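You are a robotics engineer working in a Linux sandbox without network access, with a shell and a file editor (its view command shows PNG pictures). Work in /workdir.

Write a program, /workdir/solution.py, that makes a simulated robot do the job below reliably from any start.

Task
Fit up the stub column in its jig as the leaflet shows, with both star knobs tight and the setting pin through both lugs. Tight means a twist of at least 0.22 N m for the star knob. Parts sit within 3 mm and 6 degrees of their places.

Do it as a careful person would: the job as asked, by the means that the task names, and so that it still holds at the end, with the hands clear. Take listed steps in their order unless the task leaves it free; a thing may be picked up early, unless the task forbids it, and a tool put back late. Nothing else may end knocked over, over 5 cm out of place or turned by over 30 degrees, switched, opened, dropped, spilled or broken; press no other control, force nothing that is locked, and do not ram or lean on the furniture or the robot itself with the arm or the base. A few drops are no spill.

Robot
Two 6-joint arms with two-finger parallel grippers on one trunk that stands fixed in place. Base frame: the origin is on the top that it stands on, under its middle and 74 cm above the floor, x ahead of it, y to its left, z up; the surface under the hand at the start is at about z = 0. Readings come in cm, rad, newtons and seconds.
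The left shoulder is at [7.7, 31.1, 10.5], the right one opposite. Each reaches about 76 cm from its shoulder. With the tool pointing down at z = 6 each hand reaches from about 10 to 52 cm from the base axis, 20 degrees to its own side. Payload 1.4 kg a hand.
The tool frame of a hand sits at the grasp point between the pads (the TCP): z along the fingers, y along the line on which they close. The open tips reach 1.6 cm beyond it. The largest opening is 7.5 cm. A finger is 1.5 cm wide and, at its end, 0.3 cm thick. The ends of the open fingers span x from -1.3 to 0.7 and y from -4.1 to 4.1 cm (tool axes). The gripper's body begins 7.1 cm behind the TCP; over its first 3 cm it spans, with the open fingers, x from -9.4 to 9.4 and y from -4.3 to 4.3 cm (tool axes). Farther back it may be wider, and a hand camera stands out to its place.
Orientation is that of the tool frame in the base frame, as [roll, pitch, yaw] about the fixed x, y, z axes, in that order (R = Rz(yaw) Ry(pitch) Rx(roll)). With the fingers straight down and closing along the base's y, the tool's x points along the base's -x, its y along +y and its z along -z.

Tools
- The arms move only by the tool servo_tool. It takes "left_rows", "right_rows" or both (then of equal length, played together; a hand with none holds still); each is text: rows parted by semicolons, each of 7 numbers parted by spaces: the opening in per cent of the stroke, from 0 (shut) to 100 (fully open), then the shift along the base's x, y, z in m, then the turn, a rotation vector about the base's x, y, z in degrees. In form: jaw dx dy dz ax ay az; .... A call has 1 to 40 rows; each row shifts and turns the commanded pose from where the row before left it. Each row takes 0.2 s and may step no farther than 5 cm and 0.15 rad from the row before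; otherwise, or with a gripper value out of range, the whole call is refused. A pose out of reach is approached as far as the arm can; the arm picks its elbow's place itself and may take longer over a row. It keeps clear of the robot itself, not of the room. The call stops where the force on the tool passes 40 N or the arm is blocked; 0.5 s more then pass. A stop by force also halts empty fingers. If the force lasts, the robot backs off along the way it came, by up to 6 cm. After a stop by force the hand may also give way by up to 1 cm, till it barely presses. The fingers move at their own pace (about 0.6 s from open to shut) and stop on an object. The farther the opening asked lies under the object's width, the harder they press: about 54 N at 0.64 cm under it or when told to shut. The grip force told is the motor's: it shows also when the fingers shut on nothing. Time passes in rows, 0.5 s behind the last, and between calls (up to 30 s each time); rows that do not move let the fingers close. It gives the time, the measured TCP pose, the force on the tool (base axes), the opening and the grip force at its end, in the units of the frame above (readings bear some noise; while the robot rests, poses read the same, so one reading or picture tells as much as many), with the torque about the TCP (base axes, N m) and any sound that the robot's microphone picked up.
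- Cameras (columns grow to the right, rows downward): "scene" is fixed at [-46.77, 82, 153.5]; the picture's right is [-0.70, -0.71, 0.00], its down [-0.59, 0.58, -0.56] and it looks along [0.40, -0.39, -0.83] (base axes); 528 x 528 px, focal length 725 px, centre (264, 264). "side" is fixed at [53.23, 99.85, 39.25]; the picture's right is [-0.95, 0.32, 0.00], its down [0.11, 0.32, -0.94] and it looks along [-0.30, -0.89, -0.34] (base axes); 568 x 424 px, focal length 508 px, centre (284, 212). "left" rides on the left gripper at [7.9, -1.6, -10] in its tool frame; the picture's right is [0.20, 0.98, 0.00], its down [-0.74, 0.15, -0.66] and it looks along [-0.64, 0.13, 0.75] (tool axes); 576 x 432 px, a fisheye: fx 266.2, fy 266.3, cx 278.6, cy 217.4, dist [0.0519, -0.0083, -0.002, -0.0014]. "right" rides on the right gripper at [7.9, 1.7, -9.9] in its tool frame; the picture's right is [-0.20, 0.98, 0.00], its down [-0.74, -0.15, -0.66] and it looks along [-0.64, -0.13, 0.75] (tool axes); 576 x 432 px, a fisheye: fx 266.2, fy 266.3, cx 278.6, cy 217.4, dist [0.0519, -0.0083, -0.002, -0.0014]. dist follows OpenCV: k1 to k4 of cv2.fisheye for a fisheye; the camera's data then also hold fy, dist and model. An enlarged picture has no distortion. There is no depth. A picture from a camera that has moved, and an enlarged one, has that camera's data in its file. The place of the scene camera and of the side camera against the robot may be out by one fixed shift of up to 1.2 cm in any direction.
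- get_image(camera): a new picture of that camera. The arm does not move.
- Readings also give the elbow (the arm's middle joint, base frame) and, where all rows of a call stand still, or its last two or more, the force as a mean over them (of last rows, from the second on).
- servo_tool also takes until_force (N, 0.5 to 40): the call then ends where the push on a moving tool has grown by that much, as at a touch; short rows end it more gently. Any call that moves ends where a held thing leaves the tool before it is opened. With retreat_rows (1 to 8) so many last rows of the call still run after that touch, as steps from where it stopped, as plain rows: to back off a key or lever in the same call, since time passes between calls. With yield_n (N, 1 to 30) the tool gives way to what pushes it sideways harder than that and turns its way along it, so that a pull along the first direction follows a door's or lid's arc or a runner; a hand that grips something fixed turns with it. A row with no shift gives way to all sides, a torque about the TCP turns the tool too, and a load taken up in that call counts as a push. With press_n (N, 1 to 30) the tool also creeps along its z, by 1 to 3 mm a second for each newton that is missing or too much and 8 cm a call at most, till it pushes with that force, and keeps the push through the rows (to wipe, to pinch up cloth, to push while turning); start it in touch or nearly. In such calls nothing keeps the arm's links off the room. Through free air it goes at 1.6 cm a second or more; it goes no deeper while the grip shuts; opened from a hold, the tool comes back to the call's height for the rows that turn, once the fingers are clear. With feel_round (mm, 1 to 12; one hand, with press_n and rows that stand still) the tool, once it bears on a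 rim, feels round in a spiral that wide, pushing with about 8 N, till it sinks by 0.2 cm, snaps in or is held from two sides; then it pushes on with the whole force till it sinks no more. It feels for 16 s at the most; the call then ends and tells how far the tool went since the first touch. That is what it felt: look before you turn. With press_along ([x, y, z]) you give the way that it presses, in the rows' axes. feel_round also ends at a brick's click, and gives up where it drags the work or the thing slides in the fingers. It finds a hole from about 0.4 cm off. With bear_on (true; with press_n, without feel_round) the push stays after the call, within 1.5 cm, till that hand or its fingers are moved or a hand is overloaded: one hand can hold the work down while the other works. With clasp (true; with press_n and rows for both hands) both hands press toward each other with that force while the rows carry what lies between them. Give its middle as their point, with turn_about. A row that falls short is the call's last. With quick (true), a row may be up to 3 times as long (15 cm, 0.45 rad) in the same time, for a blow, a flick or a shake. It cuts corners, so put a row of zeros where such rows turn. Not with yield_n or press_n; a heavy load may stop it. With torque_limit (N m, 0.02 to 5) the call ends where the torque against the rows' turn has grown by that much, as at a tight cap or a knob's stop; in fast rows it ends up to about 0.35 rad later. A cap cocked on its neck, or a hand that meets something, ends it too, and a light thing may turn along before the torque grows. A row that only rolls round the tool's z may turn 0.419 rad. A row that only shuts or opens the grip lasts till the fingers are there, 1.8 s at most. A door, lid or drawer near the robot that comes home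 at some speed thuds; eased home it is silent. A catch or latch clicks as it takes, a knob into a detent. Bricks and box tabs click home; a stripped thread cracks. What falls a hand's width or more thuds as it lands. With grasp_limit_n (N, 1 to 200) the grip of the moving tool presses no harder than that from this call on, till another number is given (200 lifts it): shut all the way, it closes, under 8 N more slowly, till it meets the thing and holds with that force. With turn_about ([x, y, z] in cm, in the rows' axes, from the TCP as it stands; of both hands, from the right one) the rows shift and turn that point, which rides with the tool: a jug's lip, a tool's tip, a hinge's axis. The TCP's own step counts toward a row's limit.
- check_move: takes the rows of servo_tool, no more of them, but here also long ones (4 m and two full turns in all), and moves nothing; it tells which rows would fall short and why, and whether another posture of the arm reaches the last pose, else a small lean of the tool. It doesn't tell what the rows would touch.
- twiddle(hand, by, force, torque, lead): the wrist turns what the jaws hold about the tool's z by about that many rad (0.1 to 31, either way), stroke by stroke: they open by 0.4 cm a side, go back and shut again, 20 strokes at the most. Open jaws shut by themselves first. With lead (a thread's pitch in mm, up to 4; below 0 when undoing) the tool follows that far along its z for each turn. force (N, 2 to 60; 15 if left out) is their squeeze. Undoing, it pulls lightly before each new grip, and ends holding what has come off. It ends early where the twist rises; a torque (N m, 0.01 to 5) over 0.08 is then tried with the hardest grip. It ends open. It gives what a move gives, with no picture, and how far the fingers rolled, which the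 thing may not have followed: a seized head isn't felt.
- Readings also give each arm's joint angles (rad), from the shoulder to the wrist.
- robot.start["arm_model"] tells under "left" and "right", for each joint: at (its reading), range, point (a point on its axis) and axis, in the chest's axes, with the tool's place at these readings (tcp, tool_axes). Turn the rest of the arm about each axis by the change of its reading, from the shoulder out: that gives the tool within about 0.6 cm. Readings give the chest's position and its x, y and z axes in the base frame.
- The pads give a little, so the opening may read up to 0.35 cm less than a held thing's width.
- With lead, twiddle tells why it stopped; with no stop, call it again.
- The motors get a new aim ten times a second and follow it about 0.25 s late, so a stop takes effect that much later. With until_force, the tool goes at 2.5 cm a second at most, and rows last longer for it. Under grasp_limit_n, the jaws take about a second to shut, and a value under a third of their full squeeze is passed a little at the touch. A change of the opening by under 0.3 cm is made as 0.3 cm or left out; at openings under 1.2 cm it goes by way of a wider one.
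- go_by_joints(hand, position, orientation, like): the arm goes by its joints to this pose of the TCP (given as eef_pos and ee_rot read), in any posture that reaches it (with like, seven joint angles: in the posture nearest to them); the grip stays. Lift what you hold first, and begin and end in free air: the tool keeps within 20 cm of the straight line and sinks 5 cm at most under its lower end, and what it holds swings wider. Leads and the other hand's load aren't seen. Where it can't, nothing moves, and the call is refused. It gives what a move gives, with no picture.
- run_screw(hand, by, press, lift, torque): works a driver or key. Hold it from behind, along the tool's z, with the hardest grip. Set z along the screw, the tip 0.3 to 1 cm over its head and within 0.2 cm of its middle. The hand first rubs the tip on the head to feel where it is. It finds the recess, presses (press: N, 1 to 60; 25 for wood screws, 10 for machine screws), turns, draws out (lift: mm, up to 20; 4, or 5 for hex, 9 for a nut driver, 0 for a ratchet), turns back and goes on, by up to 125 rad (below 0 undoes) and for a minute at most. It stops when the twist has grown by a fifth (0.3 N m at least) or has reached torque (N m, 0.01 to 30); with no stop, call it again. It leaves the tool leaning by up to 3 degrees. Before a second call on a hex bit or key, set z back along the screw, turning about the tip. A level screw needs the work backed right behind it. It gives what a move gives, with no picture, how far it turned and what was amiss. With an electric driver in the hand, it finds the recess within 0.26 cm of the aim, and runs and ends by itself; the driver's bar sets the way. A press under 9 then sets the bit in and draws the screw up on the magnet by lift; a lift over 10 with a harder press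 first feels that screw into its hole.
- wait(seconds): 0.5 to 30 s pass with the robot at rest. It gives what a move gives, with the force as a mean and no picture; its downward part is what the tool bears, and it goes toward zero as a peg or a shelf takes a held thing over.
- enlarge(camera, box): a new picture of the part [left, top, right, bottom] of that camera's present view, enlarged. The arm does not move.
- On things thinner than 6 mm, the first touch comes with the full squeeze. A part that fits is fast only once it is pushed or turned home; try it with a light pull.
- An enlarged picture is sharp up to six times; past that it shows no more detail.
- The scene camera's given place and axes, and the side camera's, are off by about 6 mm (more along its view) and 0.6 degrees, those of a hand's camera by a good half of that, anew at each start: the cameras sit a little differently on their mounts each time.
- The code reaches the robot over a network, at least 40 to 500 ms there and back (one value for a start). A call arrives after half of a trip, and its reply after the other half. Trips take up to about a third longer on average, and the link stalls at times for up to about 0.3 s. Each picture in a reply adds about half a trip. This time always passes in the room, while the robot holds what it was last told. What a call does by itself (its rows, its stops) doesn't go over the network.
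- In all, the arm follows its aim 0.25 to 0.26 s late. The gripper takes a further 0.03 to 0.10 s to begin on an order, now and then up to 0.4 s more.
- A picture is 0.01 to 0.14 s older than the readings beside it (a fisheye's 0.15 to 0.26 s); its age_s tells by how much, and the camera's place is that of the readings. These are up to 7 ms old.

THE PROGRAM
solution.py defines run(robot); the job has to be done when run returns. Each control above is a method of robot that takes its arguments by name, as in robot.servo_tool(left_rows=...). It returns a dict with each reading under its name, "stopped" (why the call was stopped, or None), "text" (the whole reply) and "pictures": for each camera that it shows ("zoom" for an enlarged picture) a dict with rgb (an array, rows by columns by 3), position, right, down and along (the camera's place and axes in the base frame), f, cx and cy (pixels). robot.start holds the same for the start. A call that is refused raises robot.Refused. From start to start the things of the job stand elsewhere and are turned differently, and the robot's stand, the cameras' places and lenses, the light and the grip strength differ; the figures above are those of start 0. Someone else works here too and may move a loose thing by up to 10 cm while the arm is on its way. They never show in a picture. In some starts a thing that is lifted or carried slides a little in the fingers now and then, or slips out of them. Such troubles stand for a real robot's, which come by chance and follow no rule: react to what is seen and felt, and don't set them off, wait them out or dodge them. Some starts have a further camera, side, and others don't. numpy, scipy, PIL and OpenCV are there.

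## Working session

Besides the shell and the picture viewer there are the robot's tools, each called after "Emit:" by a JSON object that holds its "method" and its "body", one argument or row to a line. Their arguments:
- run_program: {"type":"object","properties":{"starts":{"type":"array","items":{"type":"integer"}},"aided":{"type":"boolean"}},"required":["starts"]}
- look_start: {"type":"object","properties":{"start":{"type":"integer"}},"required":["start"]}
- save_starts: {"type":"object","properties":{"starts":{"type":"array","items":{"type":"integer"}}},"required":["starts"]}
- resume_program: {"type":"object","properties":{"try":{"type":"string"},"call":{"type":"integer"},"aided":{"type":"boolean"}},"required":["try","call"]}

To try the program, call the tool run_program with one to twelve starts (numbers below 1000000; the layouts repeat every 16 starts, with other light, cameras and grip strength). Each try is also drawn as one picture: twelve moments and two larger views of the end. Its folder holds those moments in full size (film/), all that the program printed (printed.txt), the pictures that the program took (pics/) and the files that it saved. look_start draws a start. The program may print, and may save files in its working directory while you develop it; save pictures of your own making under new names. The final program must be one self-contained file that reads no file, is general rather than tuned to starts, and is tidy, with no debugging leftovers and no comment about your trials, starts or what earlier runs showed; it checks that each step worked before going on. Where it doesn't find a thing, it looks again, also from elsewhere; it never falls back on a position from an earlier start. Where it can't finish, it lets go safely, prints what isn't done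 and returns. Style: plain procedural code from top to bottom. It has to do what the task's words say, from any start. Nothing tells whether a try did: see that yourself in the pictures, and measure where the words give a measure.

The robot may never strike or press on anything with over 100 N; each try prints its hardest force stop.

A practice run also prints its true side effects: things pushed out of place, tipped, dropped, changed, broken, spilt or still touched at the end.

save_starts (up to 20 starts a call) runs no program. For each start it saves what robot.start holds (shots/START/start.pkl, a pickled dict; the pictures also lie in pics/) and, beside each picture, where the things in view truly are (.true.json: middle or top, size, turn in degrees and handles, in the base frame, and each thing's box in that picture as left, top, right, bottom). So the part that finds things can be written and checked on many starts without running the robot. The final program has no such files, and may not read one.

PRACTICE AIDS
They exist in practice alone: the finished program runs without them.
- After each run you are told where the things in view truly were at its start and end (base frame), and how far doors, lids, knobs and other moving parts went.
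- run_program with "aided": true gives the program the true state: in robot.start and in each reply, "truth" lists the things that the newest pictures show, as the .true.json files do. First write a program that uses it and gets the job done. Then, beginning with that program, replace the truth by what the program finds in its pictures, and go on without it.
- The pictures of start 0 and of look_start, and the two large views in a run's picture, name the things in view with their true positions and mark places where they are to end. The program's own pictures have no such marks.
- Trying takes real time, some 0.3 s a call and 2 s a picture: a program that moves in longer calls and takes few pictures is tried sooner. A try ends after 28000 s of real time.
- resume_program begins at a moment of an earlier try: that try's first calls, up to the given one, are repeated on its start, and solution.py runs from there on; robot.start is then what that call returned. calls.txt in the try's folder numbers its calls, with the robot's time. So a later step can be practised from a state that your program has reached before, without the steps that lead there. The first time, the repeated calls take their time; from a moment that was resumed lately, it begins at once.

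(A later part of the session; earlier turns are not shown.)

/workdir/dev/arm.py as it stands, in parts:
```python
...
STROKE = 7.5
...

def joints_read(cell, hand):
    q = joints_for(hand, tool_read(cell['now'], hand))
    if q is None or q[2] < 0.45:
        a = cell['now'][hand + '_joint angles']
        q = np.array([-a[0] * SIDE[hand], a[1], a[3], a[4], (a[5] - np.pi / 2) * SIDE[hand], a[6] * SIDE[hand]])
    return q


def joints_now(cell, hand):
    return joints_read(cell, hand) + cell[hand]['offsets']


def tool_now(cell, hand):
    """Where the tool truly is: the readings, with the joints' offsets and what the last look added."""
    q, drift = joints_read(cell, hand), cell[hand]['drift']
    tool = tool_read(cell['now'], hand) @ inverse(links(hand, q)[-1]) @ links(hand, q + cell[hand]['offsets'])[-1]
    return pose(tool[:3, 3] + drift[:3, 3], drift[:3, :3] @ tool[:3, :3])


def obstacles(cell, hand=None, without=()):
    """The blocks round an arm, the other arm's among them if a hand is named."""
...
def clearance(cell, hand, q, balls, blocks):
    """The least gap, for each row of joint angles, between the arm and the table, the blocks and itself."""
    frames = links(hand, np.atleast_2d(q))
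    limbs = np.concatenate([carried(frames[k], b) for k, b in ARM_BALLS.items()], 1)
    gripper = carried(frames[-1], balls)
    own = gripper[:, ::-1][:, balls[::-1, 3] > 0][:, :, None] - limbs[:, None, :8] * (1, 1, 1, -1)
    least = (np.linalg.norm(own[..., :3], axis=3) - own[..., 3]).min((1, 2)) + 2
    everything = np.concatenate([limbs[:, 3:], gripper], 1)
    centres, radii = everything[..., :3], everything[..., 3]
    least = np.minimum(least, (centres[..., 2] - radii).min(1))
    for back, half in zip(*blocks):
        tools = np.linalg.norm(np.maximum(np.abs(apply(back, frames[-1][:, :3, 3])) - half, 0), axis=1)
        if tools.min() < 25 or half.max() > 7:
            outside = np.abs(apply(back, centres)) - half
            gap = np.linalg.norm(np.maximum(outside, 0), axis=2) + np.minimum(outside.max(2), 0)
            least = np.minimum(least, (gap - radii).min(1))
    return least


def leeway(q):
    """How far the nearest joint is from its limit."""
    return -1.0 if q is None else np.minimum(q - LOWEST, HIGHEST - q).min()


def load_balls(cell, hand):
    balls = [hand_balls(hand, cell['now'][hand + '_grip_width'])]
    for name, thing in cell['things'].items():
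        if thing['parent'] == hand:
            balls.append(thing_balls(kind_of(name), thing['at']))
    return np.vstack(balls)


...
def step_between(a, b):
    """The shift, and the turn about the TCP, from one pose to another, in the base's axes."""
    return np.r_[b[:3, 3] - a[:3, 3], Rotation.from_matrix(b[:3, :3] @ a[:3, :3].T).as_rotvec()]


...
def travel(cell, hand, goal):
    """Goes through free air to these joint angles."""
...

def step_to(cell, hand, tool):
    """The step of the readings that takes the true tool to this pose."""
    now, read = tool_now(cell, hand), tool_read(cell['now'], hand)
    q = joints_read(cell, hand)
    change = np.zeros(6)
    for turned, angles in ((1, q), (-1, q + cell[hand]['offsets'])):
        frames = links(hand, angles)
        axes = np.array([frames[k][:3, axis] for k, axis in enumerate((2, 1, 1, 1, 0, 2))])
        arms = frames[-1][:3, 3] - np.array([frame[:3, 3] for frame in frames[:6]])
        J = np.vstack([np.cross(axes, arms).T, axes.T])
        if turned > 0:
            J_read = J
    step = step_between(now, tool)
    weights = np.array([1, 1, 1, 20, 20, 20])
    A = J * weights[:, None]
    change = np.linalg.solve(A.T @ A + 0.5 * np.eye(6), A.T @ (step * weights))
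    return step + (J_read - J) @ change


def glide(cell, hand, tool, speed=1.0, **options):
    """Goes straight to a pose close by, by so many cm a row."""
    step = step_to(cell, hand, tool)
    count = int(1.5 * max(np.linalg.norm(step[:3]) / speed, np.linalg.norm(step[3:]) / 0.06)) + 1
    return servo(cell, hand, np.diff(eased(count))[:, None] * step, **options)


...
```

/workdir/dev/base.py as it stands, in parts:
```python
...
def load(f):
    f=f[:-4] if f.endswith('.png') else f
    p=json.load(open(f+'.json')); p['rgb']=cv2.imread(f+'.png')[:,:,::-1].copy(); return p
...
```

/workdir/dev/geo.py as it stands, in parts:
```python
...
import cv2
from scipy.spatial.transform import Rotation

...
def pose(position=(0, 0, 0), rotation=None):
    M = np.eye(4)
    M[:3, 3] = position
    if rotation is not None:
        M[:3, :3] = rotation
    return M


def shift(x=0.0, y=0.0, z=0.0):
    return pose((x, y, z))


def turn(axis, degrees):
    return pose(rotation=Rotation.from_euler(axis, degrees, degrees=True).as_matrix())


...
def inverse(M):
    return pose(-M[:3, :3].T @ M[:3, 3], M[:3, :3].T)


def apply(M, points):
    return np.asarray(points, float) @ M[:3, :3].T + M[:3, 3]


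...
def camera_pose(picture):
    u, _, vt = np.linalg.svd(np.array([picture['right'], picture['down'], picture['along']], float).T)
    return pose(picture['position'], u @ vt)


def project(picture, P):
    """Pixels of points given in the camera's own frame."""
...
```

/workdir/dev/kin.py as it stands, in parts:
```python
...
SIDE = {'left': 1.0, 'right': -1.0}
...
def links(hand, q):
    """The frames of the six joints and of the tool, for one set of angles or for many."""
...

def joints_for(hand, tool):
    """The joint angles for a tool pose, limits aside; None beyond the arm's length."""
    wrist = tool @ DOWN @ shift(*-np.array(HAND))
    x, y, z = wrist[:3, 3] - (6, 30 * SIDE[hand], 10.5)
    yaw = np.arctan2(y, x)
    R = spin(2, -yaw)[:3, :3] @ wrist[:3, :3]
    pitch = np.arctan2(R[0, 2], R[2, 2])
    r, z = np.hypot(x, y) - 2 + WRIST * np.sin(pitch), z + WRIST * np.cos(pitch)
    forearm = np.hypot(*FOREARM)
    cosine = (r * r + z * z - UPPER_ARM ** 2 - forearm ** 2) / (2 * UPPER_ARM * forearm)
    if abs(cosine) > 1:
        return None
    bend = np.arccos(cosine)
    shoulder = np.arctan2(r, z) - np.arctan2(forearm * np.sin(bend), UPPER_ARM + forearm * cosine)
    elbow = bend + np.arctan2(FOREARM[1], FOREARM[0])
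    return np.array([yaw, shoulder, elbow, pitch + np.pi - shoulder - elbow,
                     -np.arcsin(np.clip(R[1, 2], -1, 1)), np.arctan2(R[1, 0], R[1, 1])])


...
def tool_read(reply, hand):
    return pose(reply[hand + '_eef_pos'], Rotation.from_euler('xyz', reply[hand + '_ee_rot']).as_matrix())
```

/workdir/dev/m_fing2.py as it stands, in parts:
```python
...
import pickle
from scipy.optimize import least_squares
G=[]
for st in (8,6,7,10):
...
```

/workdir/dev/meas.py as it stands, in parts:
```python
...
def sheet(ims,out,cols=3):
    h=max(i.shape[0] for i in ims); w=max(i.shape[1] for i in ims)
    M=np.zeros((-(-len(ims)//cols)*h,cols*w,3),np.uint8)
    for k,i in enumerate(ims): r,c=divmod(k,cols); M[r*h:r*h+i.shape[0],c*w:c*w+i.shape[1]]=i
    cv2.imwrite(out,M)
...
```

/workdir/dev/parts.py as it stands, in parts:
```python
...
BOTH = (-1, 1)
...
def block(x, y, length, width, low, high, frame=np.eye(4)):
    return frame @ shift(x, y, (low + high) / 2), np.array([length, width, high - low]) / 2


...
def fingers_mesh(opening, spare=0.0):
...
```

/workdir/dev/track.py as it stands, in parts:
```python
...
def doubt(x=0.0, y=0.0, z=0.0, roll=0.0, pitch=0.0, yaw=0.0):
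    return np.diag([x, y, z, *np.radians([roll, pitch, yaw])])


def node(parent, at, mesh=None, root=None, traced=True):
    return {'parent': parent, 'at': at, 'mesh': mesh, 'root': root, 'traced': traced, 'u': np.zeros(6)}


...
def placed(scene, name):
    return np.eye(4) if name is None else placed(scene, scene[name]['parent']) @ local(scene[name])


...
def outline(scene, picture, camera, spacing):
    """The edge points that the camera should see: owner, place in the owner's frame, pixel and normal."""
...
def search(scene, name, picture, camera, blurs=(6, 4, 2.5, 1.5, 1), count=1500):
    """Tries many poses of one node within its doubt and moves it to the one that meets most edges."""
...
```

```bash
cd /workdir/dev; python3 - <<'E'
s=open('arm.py').read()
a=s.index('def joints_read'); b=s.index('def joints_now')
s=s[:a]+'''def joints_read(cell, hand):
    a, side = cell['now'][hand + '_joint angles'], SIDE[hand]
    return np.array([-a[0] * side, a[1], a[3], a[4], (a[5] - np.pi / 2) * side, a[6] * side])


'''+s[b:]
a=s.index('def step_to'); b=s.index('def glide')
s=s[:a]+'''def step_to(cell, hand, tool):
    """The step of the readings that takes the true tool to this pose."""
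    step = step_between(tool_now(cell, hand), tool)
    read, true = jacobian(hand, joints_read(cell, hand)), jacobian(hand, joints_now(cell, hand))
    weights = np.array([1, 1, 1, 20, 20, 20])
    A = true * weights[:, None]
    return step + (read - true) @ np.linalg.solve(A.T @ A + 0.5 * np.eye(6), A.T @ (step * weights))


'''+s[b:]
s=s.replace("own = gripper[:, ::-1][:, balls[::-1, 3] > 0][:, :, None]","own = gripper[:, balls[:, 3] > 0][:, :, None]")
open('arm.py','w').write(s)
s=open('kin.py').read()
s=s.replace('''def joints_for''','''def jacobian(hand, q):
    frames = links(hand, q)
    axes = np.array([frame[:3, axis] for frame, axis in zip(frames, (2, 1, 1, 1, 0, 2))])
    levers = frames[-1][:3, 3] - np.array([frame[:3, 3] for frame in frames[:6]])
    return np.vstack([np.cross(axes, levers).T, axes.T])


def joints_for''')
open('kin.py','w').write(s)
s=open('geo.py').read()
s=s.replace("from scipy.spatial","from scipy.optimize import least_squares\nfrom scipy.spatial")
open('geo.py','w').write(s)
E
cat > see.py <<'E'
from arm import *

# ---------------------------------------------------------------- looking

def new_cell(robot):
    cell = {'robot': robot, 'now': robot.start, 'things': {}, 'views': [],
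            'unseen': [block(55, 0, 90, 200, 0, 11), block(70, 0, 40, 200, 0, 30)]}
    for hand in SIDE:
        lens = robot.start['pictures'][hand]
        cell[hand] = {'offsets': np.zeros(6), 'drift': np.eye(4), 'jaw': STROKE, 'lens': lens,
                      'mount': inverse(tool_read(robot.start, hand)) @ camera_pose(lens),
                      'mount doubt': doubt(0.4, 0.4, 0.6, 0.3, 0.3, 0.3)}
        cell['things'][hand] = node(None, tool_now(cell, hand))
    return cell


def wide_picture(cell, hand):
    return cell['robot'].get_image(camera=hand)['pictures'][hand]


def close_picture(cell, hand, points):
    """An enlarged picture round points that are given in the camera's frame."""
    lens = cell[hand]['lens']
    size = np.array(lens['rgb'].shape[1::-1])
    pixels = project(lens, points)
    low = np.clip(pixels.min(0) - 8, (60, 0), size - (120, 60))
    high = np.clip(pixels.max(0) + 8, low + 50, size - (60, 0))
    return cell['robot'].enlarge(camera=hand, box=[int(v) for v in (*low, *high)])['pictures']['zoom']


def share(n):
    """The part of a node's edges that the last fit found."""
    return n['matched'] / max(n['expected'], 10)


def calibrate_mount(cell, hand):
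    """Finds the camera's true place on the gripper from the fingers' outline."""
    arm, opening = cell[hand], cell['now'][hand + '_grip_width']
    tips = [(0, side * (opening / 2 + 1.2), z) for side in BOTH for z in (2, -2)]
    picture = close_picture(cell, hand, apply(inverse(arm['mount']), tips))
    scene = {'camera': node(None, arm['mount'], root=arm['mount doubt']), 'fingers': node(None, np.eye(4), fingers_mesh(opening))}
    search(scene, 'camera', picture, 'camera')
    fit(scene, [(picture, 'camera')], (8, 5, 3, 2))
    note('mount', hand, share(scene['fingers']), apply(inverse(placed(scene, 'camera')), (0, 0, 0)))
    if share(scene['fingers']) > 0.3:
        arm['mount'] = placed(scene, 'camera')
        arm['mount doubt'] = np.linalg.cholesky(scene['camera']['covariance'] + doubt(0.02, 0.02, 0.04, 0.02, 0.02, 0.02) ** 2)


def viewpoint(cell, hand, target, distance, roll=None, seed=0):
    """Joint angles from which the hand's camera looks down on a point from about that far."""
    rng, now = np.random.default_rng(seed), joints_now(cell, hand)
    choices = []
    for _ in range(900):
        slant, far, aside = abs(rng.normal(0, 30)), distance * rng.uniform(0.8, 1.25), rng.uniform((-32, -18), (-6, 18))
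        eye = pose(target) @ turn('zx', (rng.uniform(0, 360), 180 - slant))
        eye = turn('z', 0) @ pose(target, (turn('z', rng.uniform(0, 360)) @ inverse(pose(target)) @ eye)[:3, :3]) @ shift(z=-far)
        q = joints_for(hand, eye @ turn('xy', aside) @ inverse(cell[hand]['mount']))
        if leeway(q) > 0.12 and q[2] > 0.5:
            cost = slant / 25 + 4 * abs(np.log(far / distance)) + (0.25 * np.abs(q - now).sum() if roll is None else abs(q[5] - roll))
            choices.append((cost, q))
    balls, blocks = load_balls(cell, hand), obstacles(cell, hand)
    for _, q in sorted(choices, key=lambda choice: choice[0]):
        if clearance(cell, hand, q, balls, blocks)[0] > 3:
            return q
    return None


def view(cell, hand, target, distance, roll=None):
    """Goes to look at a point and keeps the picture; tells whether the arm could."""
    q = viewpoint(cell, hand, target, distance, roll, len(cell['views']))
    if q is not None:
        travel(cell, hand, q)
        cell['views'].append({'hand': hand, 'joints': joints_read(cell, hand), 'opening': cell['now'][hand + '_grip_width'],
                              'picture': wide_picture(cell, hand)})
    return q is not None


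def tool_of(cell, seen):
    return links(seen['hand'], seen['joints'] + cell[seen['hand']]['offsets'])[-1]


def park(cell, hand):
    travel(cell, hand, np.array([SIDE[hand] * 0.5, -0.35, 1.75, 1.2, 0, 0]))
E
python3 - <<'E'
s=open('/workdir/dev/see.py').read()
a=s.index("        eye = pose(target) @ turn('zx'"); b=s.index("        q = joints_for(hand, eye")
s=s[:a]+"        eye = pose(target) @ turn('zxz', (rng.uniform(0, 360), 180 - slant, rng.uniform(0, 360))) @ shift(z=-far)\n"+s[b:]
open('/workdir/dev/see.py','w').write(s)
E
cat >> geo.py <<'E'


#DEV{
import os, pickle, time
np.set_printoptions(precision=2, suppress=True, linewidth=200)
def note(*a):
    with open('log.txt', 'a') as f:
        print(*[round(float(x), 2) if isinstance(x, (float, np.floating)) else x for x in a], file=f)
#DEV}
E
cat > ../solution.py <<'E'
import sys; sys.path.insert(0,'/workdir/dev')
from see import *
def run(robot):
    cell=new_cell(robot)
    for hand in SIDE:
        glide(cell,hand,shift(-2,0,5)@tool_now(cell,hand)@turn('y',12),2)
    for hand in SIDE: park(cell,hand); note(hand,tool_now(cell,hand)[:3,3])
    for hand,T in (('left',[(32,12),(48,18),(22,48),(45,50),(30,68),(62,45)]),('right',[(32,0),(48,-5),(25,-15),(45,-30),(25,-45)])):
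        for k,t in enumerate(T):
            t0=time.time()
            ok=view(cell,hand,(*t,0),36); note(hand,t,ok,joints_now(cell,hand),(tool_now(cell,hand)@cell[hand]['mount'])[:3,3],time.time()-t0)
            if k in(0,2,3): calibrate_mount(cell,hand)
        park(cell,hand)
    del cell['robot']
    pickle.dump(cell,open('cell.pkl','wb'))
E
cd /tmp; python3 - <<'E'
import sys; sys.path.insert(0,'/workdir/dev')
from see import *
class R: start=pickle.load(open('/workdir/shots/1/start.pkl','rb'))
cell=new_cell(R)
for hand in SIDE:
    t=tool_now(cell,hand); print((shift(-2,0,5)@t@turn('y',12))[:3,2], leeway(joints_for(hand,shift(-2,0,5)@t@turn('y',12))))
    q=np.array([SIDE[hand] * 0.5, -0.35, 1.75, 1.2, 0, 0]); T=links(hand,q)[-1]; print(T[:3,3],T[:3,2],clearance(cell,hand,q,load_balls(cell,hand),obstacles(cell,hand)))
    for t in [(32,12),(48,18),(22,48),(45,50),(30,68),(62,45)]:
        t0=time.time(); q=viewpoint(cell,hand,(t[0],t[1]*SIDE[hand],0),36); print(t,q,None if q is None else (links(hand,q)[-1]@cell[hand]['mount'])[:3,3],time.time()-t0)
E
```

```text
[-0.23 -0.01 -0.97] -0.23046337544225626
[27.67 41.84 22.52] [ 0.45  0.25 -0.86] [0.83]
(32, 12) None None 0.11165952682495117
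(48, 18) None None 0.1106412410736084
(22, 48) None None 0.0985255241394043
(45, 50) None None 0.10831189155578613
(30, 68) None None 0.11902904510498047
(62, 45) None None 0.0926511287689209
[-0.24  0.   -0.97] -0.3607828918569167
[ 27.67 -41.84  22.52] [ 0.45 -0.25 -0.86] [0.83]
(32, 12) None None 0.10402584075927734
(48, 18) None None 0.10318613052368164
(22, 48) None None 0.08714914321899414
(45, 50) None None 0.11447668075561523
(30, 68) None None 0.11325955390930176
(62, 45) None None 0.08880901336669922
```

```bash
cd /workdir/dev; python3 - <<'E'
s=open('arm.py').read()
s=s.replace("own = gripper[:, balls[:, 3] > 0][:, :, None]","own = gripper[:, (balls[:, 3] > 0) & (balls[:, 3] < 3)][:, :, None]")
open('arm.py','w').write(s)
E
sed -i "s/turn('y',12)/turn('y',-12)/" ../solution.py
cd /tmp; python3 - <<'E'
import sys; sys.path.insert(0,'/workdir/dev')
from see import *
class R: start=pickle.load(open('/workdir/shots/1/start.pkl','rb'))
cell=new_cell(R)
for hand in SIDE:
    t=tool_now(cell,hand); print(leeway(joints_for(hand,shift(-2,0,5)@t@turn('y',-12))))
    q=np.array([SIDE[hand] * 0.5, -0.35, 1.75, 1.2, 0, 0]); T=links(hand,q)[-1]; print(T[:3,3],T[:3,2],clearance(cell,hand,q,load_balls(cell,hand),obstacles(cell,hand)))
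    for t in [(32,12),(48,18),(22,48),(45,50),(30,68),(62,45)]:
        t0=time.time(); q=viewpoint(cell,hand,(t[0],t[1]*SIDE[hand],0),36); print(t,q,None if q is None else (links(hand,q)[-1]@cell[hand]['mount'])[:3,3],time.time()-t0)
E
```

```text
0.2754022732447621
[27.67 41.84 22.52] [ 0.45  0.25 -0.86] [9.71]
(32, 12) [-0.21 -0.27  1.77  1.21 -0.24  1.92] [31.53 11.91 35.91] 0.08974480628967285
(48, 18) [ 0.05  0.01  1.5   1.25 -0.13  1.88] [42.59 19.69 34.6 ] 0.08069682121276855
(22, 48) [ 1.42 -0.3   1.75  1.39 -0.24  1.4 ] [22.58 48.24 34.16] 0.07703185081481934
(45, 50) [ 0.89  0.3   1.31  1.17 -0.61  1.68] [41.27 52.05 36.25] 0.07975649833679199
(30, 68) [ 1.18  0.24  1.31  1.31 -0.32  1.8 ] [33.18 61.76 34.42] 0.07500362396240234
(62, 45) [ 0.51  0.19  1.43  1.13 -0.43 -0.69] [28.97 46.55 22.4 ] 0.08127713203430176
0.16238263371790063
[ 27.67 -41.84  22.52] [ 0.45 -0.25 -0.86] [9.71]
(32, 12) [ 0.01 -0.14  1.74  1.34  0.48 -1.44] [ 30.42 -15.55  34.47] 0.07596111297607422
(48, 18) [ 0.1   0.03  1.49  1.26  0.16 -1.83] [ 40.47 -14.1   34.19] 0.07750749588012695
(22, 48) [-1.69 -0.52  1.9   1.41  0.39 -1.26] [ 18.35 -44.35  34.77] 0.08093380928039551
(45, 50) [-0.76  0.28  1.15  1.32  0.33 -1.73] [ 44.18 -47.88  37.37] 0.07805037498474121
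(30, 68) [-1.39  0.21  1.3   1.18  0.28 -1.55] [ 26.35 -64.35  34.77] 0.08389973640441895
(62, 45) [-0.74  0.02  1.52  1.13  0.5  -1.73] [ 39.97 -42.54  38.71] 0.07999849319458008
```

Emit:
{"method": "run_program", "body": {
  "starts": [29,18,21,26,28,19]
}}

```text
start 29: the program ran to its end; ended at 72 s after 34 calls; force stops 0; side effects: none; picture: runs/008_start29/film.png
truly, at the start (base frame, cm): sole plate middle [51.1, 45.4, 2.3], turned -129.0 degrees; slotted head plate middle [61.2, 37.2, 2.3], turned -129.0 degrees; square post middle [82.3, 39.7, 5.3], turned 68.0 degrees; stiffener gusset middle [26.7, 2.9, 4.7], turned 144.0 degrees; stiffener gusset middle [23.7, -1.2, 4.7], turned 144.0 degrees; stiffener gusset middle [20.7, -5.2, 4.7], turned 144.0 degrees; stiffener gusset middle [17.8, -9.2, 4.7], turned 144.0 degrees; fork lug middle [33.5, -2.1, 3.9], turned 144.0 degrees; fork lug middle [30.5, -6.2, 3.9], turned 144.0 degrees; setting pin middle [25.8, -12.6, 3.4], turned -126.0 degrees; clamp strap middle [68.8, 52.5, 0.5], turned 57.0 degrees; clamp strap middle [46.6, 58.2, 0.5], turned 51.0 degrees; star knob middle [34.0, -25.9, 1.2], turned 91.0 degrees; star knob middle [50.1, 1.4, 1.2], turned 117.0 degrees; plate rest middle [55.2, 42.1, 1.0], turned -129.0 degrees; gusset holder middle [25.6, -5.7, 1.6], turned -126.0 degrees
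truly, at the end (base frame, cm): sole plate middle [51.1, 45.4, 2.3], turned -129.0 degrees; slotted head plate middle [61.2, 37.2, 2.3], turned -129.0 degrees; square post middle [82.3, 39.7, 5.3], turned 68.0 degrees; stiffener gusset middle [26.7, 2.9, 4.7], turned 144.0 degrees; stiffener gusset middle [23.7, -1.2, 4.7], turned 144.0 degrees; stiffener gusset middle [20.7, -5.2, 4.7], turned 144.0 degrees; stiffener gusset middle [17.8, -9.2, 4.7], turned 144.0 degrees; fork lug middle [33.5, -2.1, 3.9], turned 144.0 degrees; fork lug middle [30.5, -6.2, 3.9], turned 144.0 degrees; setting pin middle [25.8, -12.6, 3.4], turned -126.0 degrees; clamp strap middle [68.8, 52.5, 0.5], turned 57.0 degrees; clamp strap middle [46.6, 58.2, 0.5], turned 51.0 degrees; star knob middle [34.0, -25.9, 1.2], turned 91.0 degrees; star knob middle [50.1, 1.4, 1.2], turned 117.0 degrees; plate rest middle [55.2, 42.1, 1.0], turned -129.0 degrees; gusset holder middle [25.6, -5.7, 1.6], turned -126.0 degrees

start 18: the program ran to its end; ended at 69 s after 34 calls; force stops 0; side effects: none; picture: runs/008_start18/film.png
truly, at the start (base frame, cm): sole plate middle [32.9, 51.1, 2.3], turned -95.0 degrees; slotted head plate middle [45.8, 49.9, 2.3], turned -95.0 degrees; square post middle [17.6, 60.9, 5.3], turned -122.0 degrees; stiffener gusset middle [29.0, 3.5, 4.7], turned 147.0 degrees; stiffener gusset middle [26.3, -0.7, 4.7], turned 147.0 degrees; stiffener gusset middle [23.6, -4.9, 4.7], turned 147.0 degrees; stiffener gusset middle [20.9, -9.1, 4.7], turned 147.0 degrees; fork lug middle [36.1, -1.0, 3.9], turned 147.0 degrees; fork lug middle [33.4, -5.3, 3.9], turned 147.0 degrees; setting pin middle [29.1, -12.0, 3.4], turned -123.0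 degrees; clamp strap middle [45.3, 77.4, 0.5], turned -50.0 degrees; clamp strap middle [8.4, 49.5, 0.5], turned 149.0 degrees; star knob middle [48.6, 16.7, 1.2], turned -28.0 degrees; star knob middle [59.4, -3.8, 1.2], turned 134.0 degrees; plate rest middle [38.1, 50.6, 1.0], turned -95.0 degrees; stub column leaflet middle [65.2, 26.3, 13.3], turned -91.0 degrees
truly, at the end (base frame, cm): sole plate middle [32.9, 51.1, 2.3], turned -95.0 degrees; slotted head plate middle [45.8, 49.9, 2.3], turned -95.0 degrees; square post middle [17.6, 60.9, 5.3], turned -122.0 degrees; stiffener gusset middle [29.0, 3.5, 4.7], turned 147.0 degrees; stiffener gusset middle [26.3, -0.7, 4.7], turned 147.0 degrees; stiffener gusset middle [23.6, -4.9, 4.7], turned 147.0 degrees; stiffener gusset middle [20.9, -9.1, 4.7], turned 147.0 degrees; fork lug middle [36.1, -1.0, 3.9], turned 147.0 degrees; fork lug middle [33.4, -5.3, 3.9], turned 147.0 degrees; setting pin middle [29.1, -12.0, 3.4], turned -123.0 degrees; clamp strap middle [45.3, 77.4, 0.5], turned -50.0 degrees; clamp strap middle [8.4, 49.5, 0.5], turned 149.0 degrees; star knob middle [48.6, 16.7, 1.2], turned -28.0 degrees; star knob middle [59.4, -3.8, 1.2], turned 134.0 degrees; plate rest middle [38.1, 50.6, 1.0], turned -95.0 degrees; stub column leaflet middle [65.2, 26.3, 13.3], turned -91.0 degrees

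start 21: the program ran to its end; ended at 65 s after 34 calls; force stops 0; side effects: none; picture: runs/008_start21/film.png
truly, at the start (base frame, cm): sole plate middle [18.2, 41.6, 2.3], turned -85.0 degrees; slotted head plate middle [31.2, 42.7, 2.3], turned -85.0 degrees; square post middle [45.0, 20.8, 5.3], turned -70.0 degrees; stiffener gusset middle [29.7, -9.3, 4.7], turned 179.0 degrees; stiffener gusset middle [29.6, -14.2, 4.7], turned 179.0 degrees; stiffener gusset middle [29.5, -19.2, 4.7], turned 179.0 degrees; stiffener gusset middle [29.4, -24.2, 4.7], turned 179.0 degrees; fork lug middle [38.2, -9.4, 3.9], turned 179.0 degrees; fork lug middle [38.0, -14.4, 3.9], turned 179.0 degrees; setting pin middle [37.9, -22.4, 3.4], turned -91.0 degrees; clamp strap middle [47.2, 37.3, 0.5], turned 76.0 degrees; clamp strap middle [54.9, 45.5, 0.5], turned 70.0 degrees; star knob middle [19.7, -15.2, 1.2], turned -88.0 degrees; star knob middle [46.0, -10.9, 1.2], turned 132.0 degrees; gusset holder middle [33.7, -16.8, 1.6], turned -91.0 degrees; plate rest middle [23.4, 42.1, 1.0], turned -85.0 degrees
truly, at the end (base frame, cm): sole plate middle [18.2, 41.6, 2.3], turned -85.0 degrees; slotted head plate middle [31.2, 42.7, 2.3], turned -85.0 degrees; square post middle [45.0, 20.8, 5.3], turned -70.0 degrees; stiffener gusset middle [29.7, -9.3, 4.7], turned 179.0 degrees; stiffener gusset middle [29.6, -14.2, 4.7], turned 179.0 degrees; stiffener gusset middle [29.5, -19.2, 4.7], turned 179.0 degrees; stiffener gusset middle [29.4, -24.2, 4.7], turned 179.0 degrees; fork lug middle [38.2, -9.4, 3.9], turned 179.0 degrees; fork lug middle [38.0, -14.4, 3.9], turned 179.0 degrees; setting pin middle [37.9, -22.4, 3.4], turned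 -91.0 degrees; clamp strap middle [47.2, 37.3, 0.5], turned 76.0 degrees; clamp strap middle [54.9, 45.5, 0.5], turned 70.0 degrees; star knob middle [19.7, -15.2, 1.2], turned -88.0 degrees; star knob middle [46.0, -10.9, 1.2], turned 132.0 degrees; plate rest middle [23.4, 42.1, 1.0], turned -85.0 degrees; gusset holder middle [33.7, -16.8, 1.6], turned -91.0 degrees

start 26: the program ran to its end; ended at 67 s after 34 calls; force stops 0; side effects: none; picture: runs/008_start26/film.png
truly, at the start (base frame, cm): sole plate middle [24.3, 35.6, 2.3], turned -113.0 degrees; slotted head plate middle [36.3, 30.6, 2.3], turned -113.0 degrees; square post middle [48.4, 29.5, 5.3], turned 12.0 degrees; stiffener gusset middle [27.9, -18.6, 4.7], turned -150.0 degrees; stiffener gusset middle [30.5, -23.0, 4.7], turned -150.0 degrees; stiffener gusset middle [33.0, -27.3, 4.7], turned -150.0 degrees; stiffener gusset middle [35.5, -31.6, 4.7], turned -150.0 degrees; fork lug middle [35.2, -14.4, 3.9], turned -150.0 degrees; fork lug middle [37.8, -18.7, 3.9], turned -150.0 degrees; setting pin middle [41.8, -25.6, 3.4], turned -60.0 degrees; clamp strap middle [28.5, 54.2, 0.5], turned -100.0 degrees; clamp strap middle [42.1, 58.8, 0.5], turned -51.0 degrees; star knob middle [9.7, 4.2, 1.2], turned 174.0 degrees; star knob middle [16.9, -26.1, 1.2], turned 119.0 degrees; gusset holder middle [35.3, -23.0, 1.6], turned -60.0 degrees; plate rest middle [29.1, 33.6, 1.0], turned -113.0 degrees
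truly, at the end (base frame, cm): sole plate middle [24.3, 35.6, 2.3], turned -113.0 degrees; slotted head plate middle [36.3, 30.6, 2.3], turned -113.0 degrees; square post middle [48.4, 29.5, 5.3], turned 12.0 degrees; stiffener gusset middle [27.9, -18.6, 4.7], turned -150.0 degrees; stiffener gusset middle [30.5, -23.0, 4.7], turned -150.0 degrees; stiffener gusset middle [33.0, -27.3, 4.7], turned -150.0 degrees; stiffener gusset middle [35.5, -31.6, 4.7], turned -150.0 degrees; fork lug middle [35.2, -14.4, 3.9], turned -150.0 degrees; fork lug middle [37.8, -18.7, 3.9], turned -150.0 degrees; setting pin middle [41.8, -25.6, 3.4], turned -60.0 degrees; clamp strap middle [28.5, 54.2, 0.5], turned -100.0 degrees; clamp strap middle [42.1, 58.8, 0.5], turned -51.0 degrees; star knob middle [9.7, 4.2, 1.2], turned 174.0 degrees; star knob middle [16.9, -26.1, 1.2], turned 119.0 degrees; plate rest middle [29.1, 33.6, 1.0], turned -113.0 degrees; gusset holder middle [35.3, -23.0, 1.6], turned -60.0 degrees

start 28: the program ran to its end; ended at 80 s after 34 calls; force stops 0; side effects: none; picture: runs/008_start28/film.png
truly, at the start (base frame, cm): sole plate middle [31.5, 20.2, 2.3], turned -85.0 degrees; slotted head plate middle [44.5, 21.5, 2.3], turned -85.0 degrees; square post middle [38.4, 43.7, 5.3], turned -4.0 degrees; stiffener gusset middle [24.9, -23.9, 4.7], turned -180.0 degrees; stiffener gusset middle [24.9, -28.9, 4.7], turned -180.0 degrees; stiffener gusset middle [24.9, -33.9, 4.7], turned -180.0 degrees; stiffener gusset middle [25.0, -38.9, 4.7], turned -180.0 degrees; fork lug middle [33.4, -23.9, 3.9], turned -180.0 degrees; fork lug middle [33.4, -28.9, 3.9], turned -180.0 degrees; setting pin middle [33.4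, -36.9, 3.4], turned -90.0 degrees; clamp strap middle [23.0, 45.9, 0.5], turned 76.0 degrees; star knob middle [14.9, -3.4, 1.2], turned -141.0 degrees; star knob middle [42.0, -52.0, 1.2], turned 39.0 degrees; plate rest middle [36.7, 20.7, 1.0], turned -85.0 degrees; gusset holder middle [29.1, -31.4, 1.6], turned -90.0 degrees; stub column leaflet middle [53.0, -14.0, 13.3], turned -96.0 degrees
truly, at the end (base frame, cm): sole plate middle [31.5, 20.2, 2.3], turned -85.0 degrees; slotted head plate middle [44.5, 21.5, 2.3], turned -85.0 degrees; square post middle [38.4, 43.7, 5.3], turned -4.0 degrees; stiffener gusset middle [24.9, -23.9, 4.7], turned -180.0 degrees; stiffener gusset middle [24.9, -28.9, 4.7], turned -180.0 degrees; stiffener gusset middle [24.9, -33.9, 4.7], turned -180.0 degrees; stiffener gusset middle [25.0, -38.9, 4.7], turned -180.0 degrees; fork lug middle [33.4, -23.9, 3.9], turned -180.0 degrees; fork lug middle [33.4, -28.9, 3.9], turned -180.0 degrees; setting pin middle [33.4, -36.9, 3.4], turned -90.0 degrees; clamp strap middle [15.5, 18.7, 0.5], turned 129.0 degrees; clamp strap middle [23.0, 45.9, 0.5], turned 76.0 degrees; star knob middle [14.9, -3.4, 1.2], turned -141.0 degrees; star knob middle [42.0, -52.0, 1.2], turned 39.0 degrees; gusset holder middle [29.1, -31.4, 1.6], turned -90.0 degrees; plate rest middle [36.7, 20.7, 1.0], turned -85.0 degrees

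start 19: the program ran to its end; ended at 73 s after 34 calls; force stops 0; side effects: none; picture: runs/008_start19/film.png
truly, at the start (base frame, cm): sole plate middle [34.5, 53.1, 2.3], turned -90.0 degrees; slotted head plate middle [47.5, 53.1, 2.3], turned -90.0 degrees; square post middle [46.9, 72.7, 5.3], turned -36.0 degrees; stiffener gusset middle [15.4, -0.5, 4.7], turned -159.0 degrees; stiffener gusset middle [17.2, -5.2, 4.7], turned -159.0 degrees; stiffener gusset middle [19.0, -9.8, 4.7], turned -159.0 degrees; stiffener gusset middle [20.8, -14.5, 4.7], turned -159.0 degrees; fork lug middle [23.2, 2.6, 3.9], turned -159.0 degrees; fork lug middle [25.0, -2.1, 3.9], turned -159.0 degrees; setting pin middle [27.9, -9.6, 3.4], turned -69.0 degrees; clamp strap middle [48.6, 36.0, 0.5], turned 29.0 degrees; clamp strap middle [21.4, 64.4, 0.5], turned 6.0 degrees; star knob middle [37.5, 7.1, 1.2], turned 161.0 degrees; star knob middle [50.0, 4.8, 1.2], turned 136.0 degrees; stub column leaflet middle [66.1, 28.7, 13.3], turned -91.0 degrees; plate rest middle [39.7, 53.1, 1.0], turned -90.0 degrees
truly, at the end (base frame, cm): sole plate middle [34.5, 53.1, 2.3], turned -90.0 degrees; slotted head plate middle [47.5, 53.1, 2.3], turned -90.0 degrees; square post middle [46.9, 72.7, 5.3], turned -36.0 degrees; stiffener gusset middle [15.4, -0.5, 4.7], turned -159.0 degrees; stiffener gusset middle [17.2, -5.2, 4.7], turned -159.0 degrees; stiffener gusset middle [19.0, -9.8, 4.7], turned -159.0 degrees; stiffener gusset middle [20.8, -14.5, 4.7], turned -159.0 degrees; fork lug middle [23.2, 2.6, 3.9], turned -159.0 degrees; fork lug middle [25.0, -2.1, 3.9], turned -159.0 degrees; setting pin middle [27.9, -9.6, 3.4], turned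 -69.0 degrees; clamp strap middle [48.6, 36.0, 0.5], turned 29.0 degrees; clamp strap middle [21.4, 64.4, 0.5], turned 6.0 degrees; star knob middle [37.5, 7.1, 1.2], turned 161.0 degrees; star knob middle [50.0, 4.8, 1.2], turned 136.0 degrees; plate rest middle [39.7, 53.1, 1.0], turned -90.0 degrees; stub column leaflet middle [66.1, 28.7, 13.3], turned -91.0 degrees
```

```bash
cd /workdir/dev; cat ../runs/008_start28/log.txt; grep -h mount ../runs/008_start{29,18,21}/log.txt; python3 - <<'E'
from see import *
from meas import sheet
cell=pickle.load(open('../runs/008_start28/cell.pkl','rb'))
sheet([cv2.resize(v['picture']['rgb'][:,:,::-1],None,fx=.75,fy=.75,interpolation=cv2.INTER_AREA) for v in cell['views']],'/tmp/m1.png',4)
E
```

```text
left [27.79 41.73 22.78]
right [ 27.72 -41.86  22.64]
left (32, 12) True [-0.21 -0.28  1.78  1.21 -0.23  1.92] [31.48 12.07 35.87] 3.27
mount left 0.88 [-0.11 -0.44 12.22]
left (48, 18) True [ 0.14 -0.15  1.72  1.13 -0.33  1.8 ] [38.24 21.33 35.13] 2.17
left (22, 48) True [ 1.4  -0.51  2.03  1.32 -0.3   1.83] [22.19 48.29 31.66] 4.14
mount left 0.81 [-0.11 -0.44 12.22]
left (45, 50) True [ 0.68  0.04  1.48  1.09 -0.24  1.89] [42.87 44.19 36.62] 2.65
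mount left 0.81 [-0.11 -0.44 12.22]
left (30, 68) True [ 1.31  0.46  0.96  1.26 -0.35  1.91] [30.4  71.7  36.65] 2.18
left (62, 45) True [ 0.56 -0.53  2.27  0.5  -0.27  1.83] [34.35 32.7  31.67] 2.73
right (32, 0) True [ 0.51  0.14  1.4   1.21  0.24 -1.71] [32.03 -0.17 34.51] 2.92
mount right 0.69 [ 0.3  -0.19 12.48]
right (48, -5) True [ 0.32  0.07  1.56  1.29  0.16 -1.52] [32.34 -7.21 29.36] 2.11
right (25, -15) True [-0.12 -0.23  1.83  1.42  0.5  -1.71] [ 32.08 -19.06  34.07] 2.02
mount right 0.84 [ 0.3  -0.19 12.47]
right (45, -30) True [-0.32  0.08  1.52  1.31  0.38 -1.64] [ 41.7  -26.89  33.36] 2.52
mount right 0.82 [ 0.3  -0.19 12.47]
right (25, -45) True [-1.31 -0.41  1.84  1.33  0.38 -1.9 ] [ 24.72 -49.02  36.92] 2.71
mount left 0.81 [ 0.26 -0.55 12.32]
mount left 0.73 [ 0.26 -0.55 12.31]
mount left 0.87 [ 0.26 -0.55 12.31]
mount right 0.75 [-0.16 -0.59 11.85]
mount right 0.79 [-0.16 -0.59 11.86]
mount right 0.86 [-0.16 -0.59 11.85]
mount left 0.84 [-0.18 -0.79 12.41]
mount left 0.74 [-0.17 -0.79 12.41]
mount left 0.77 [-0.17 -0.79 12.41]
mount right 0.75 [-0.18 -0.72 12.7 ]
mount right 0.78 [-0.18 -0.72 12.69]
mount right 0.79 [-0.18 -0.72 12.7 ]
mount left 0.84 [ 0.05 -0.74 12.8 ]
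mount left 0.8 [ 0.05 -0.74 12.79]
mount left 0.82 [ 0.05 -0.74 12.79]
mount right 0.76 [-0.17 -0.72 12.01]
mount right 0.82 [-0.17 -0.71 12.  ]
mount right 0.8 [-0.17 -0.71 12.  ]
```

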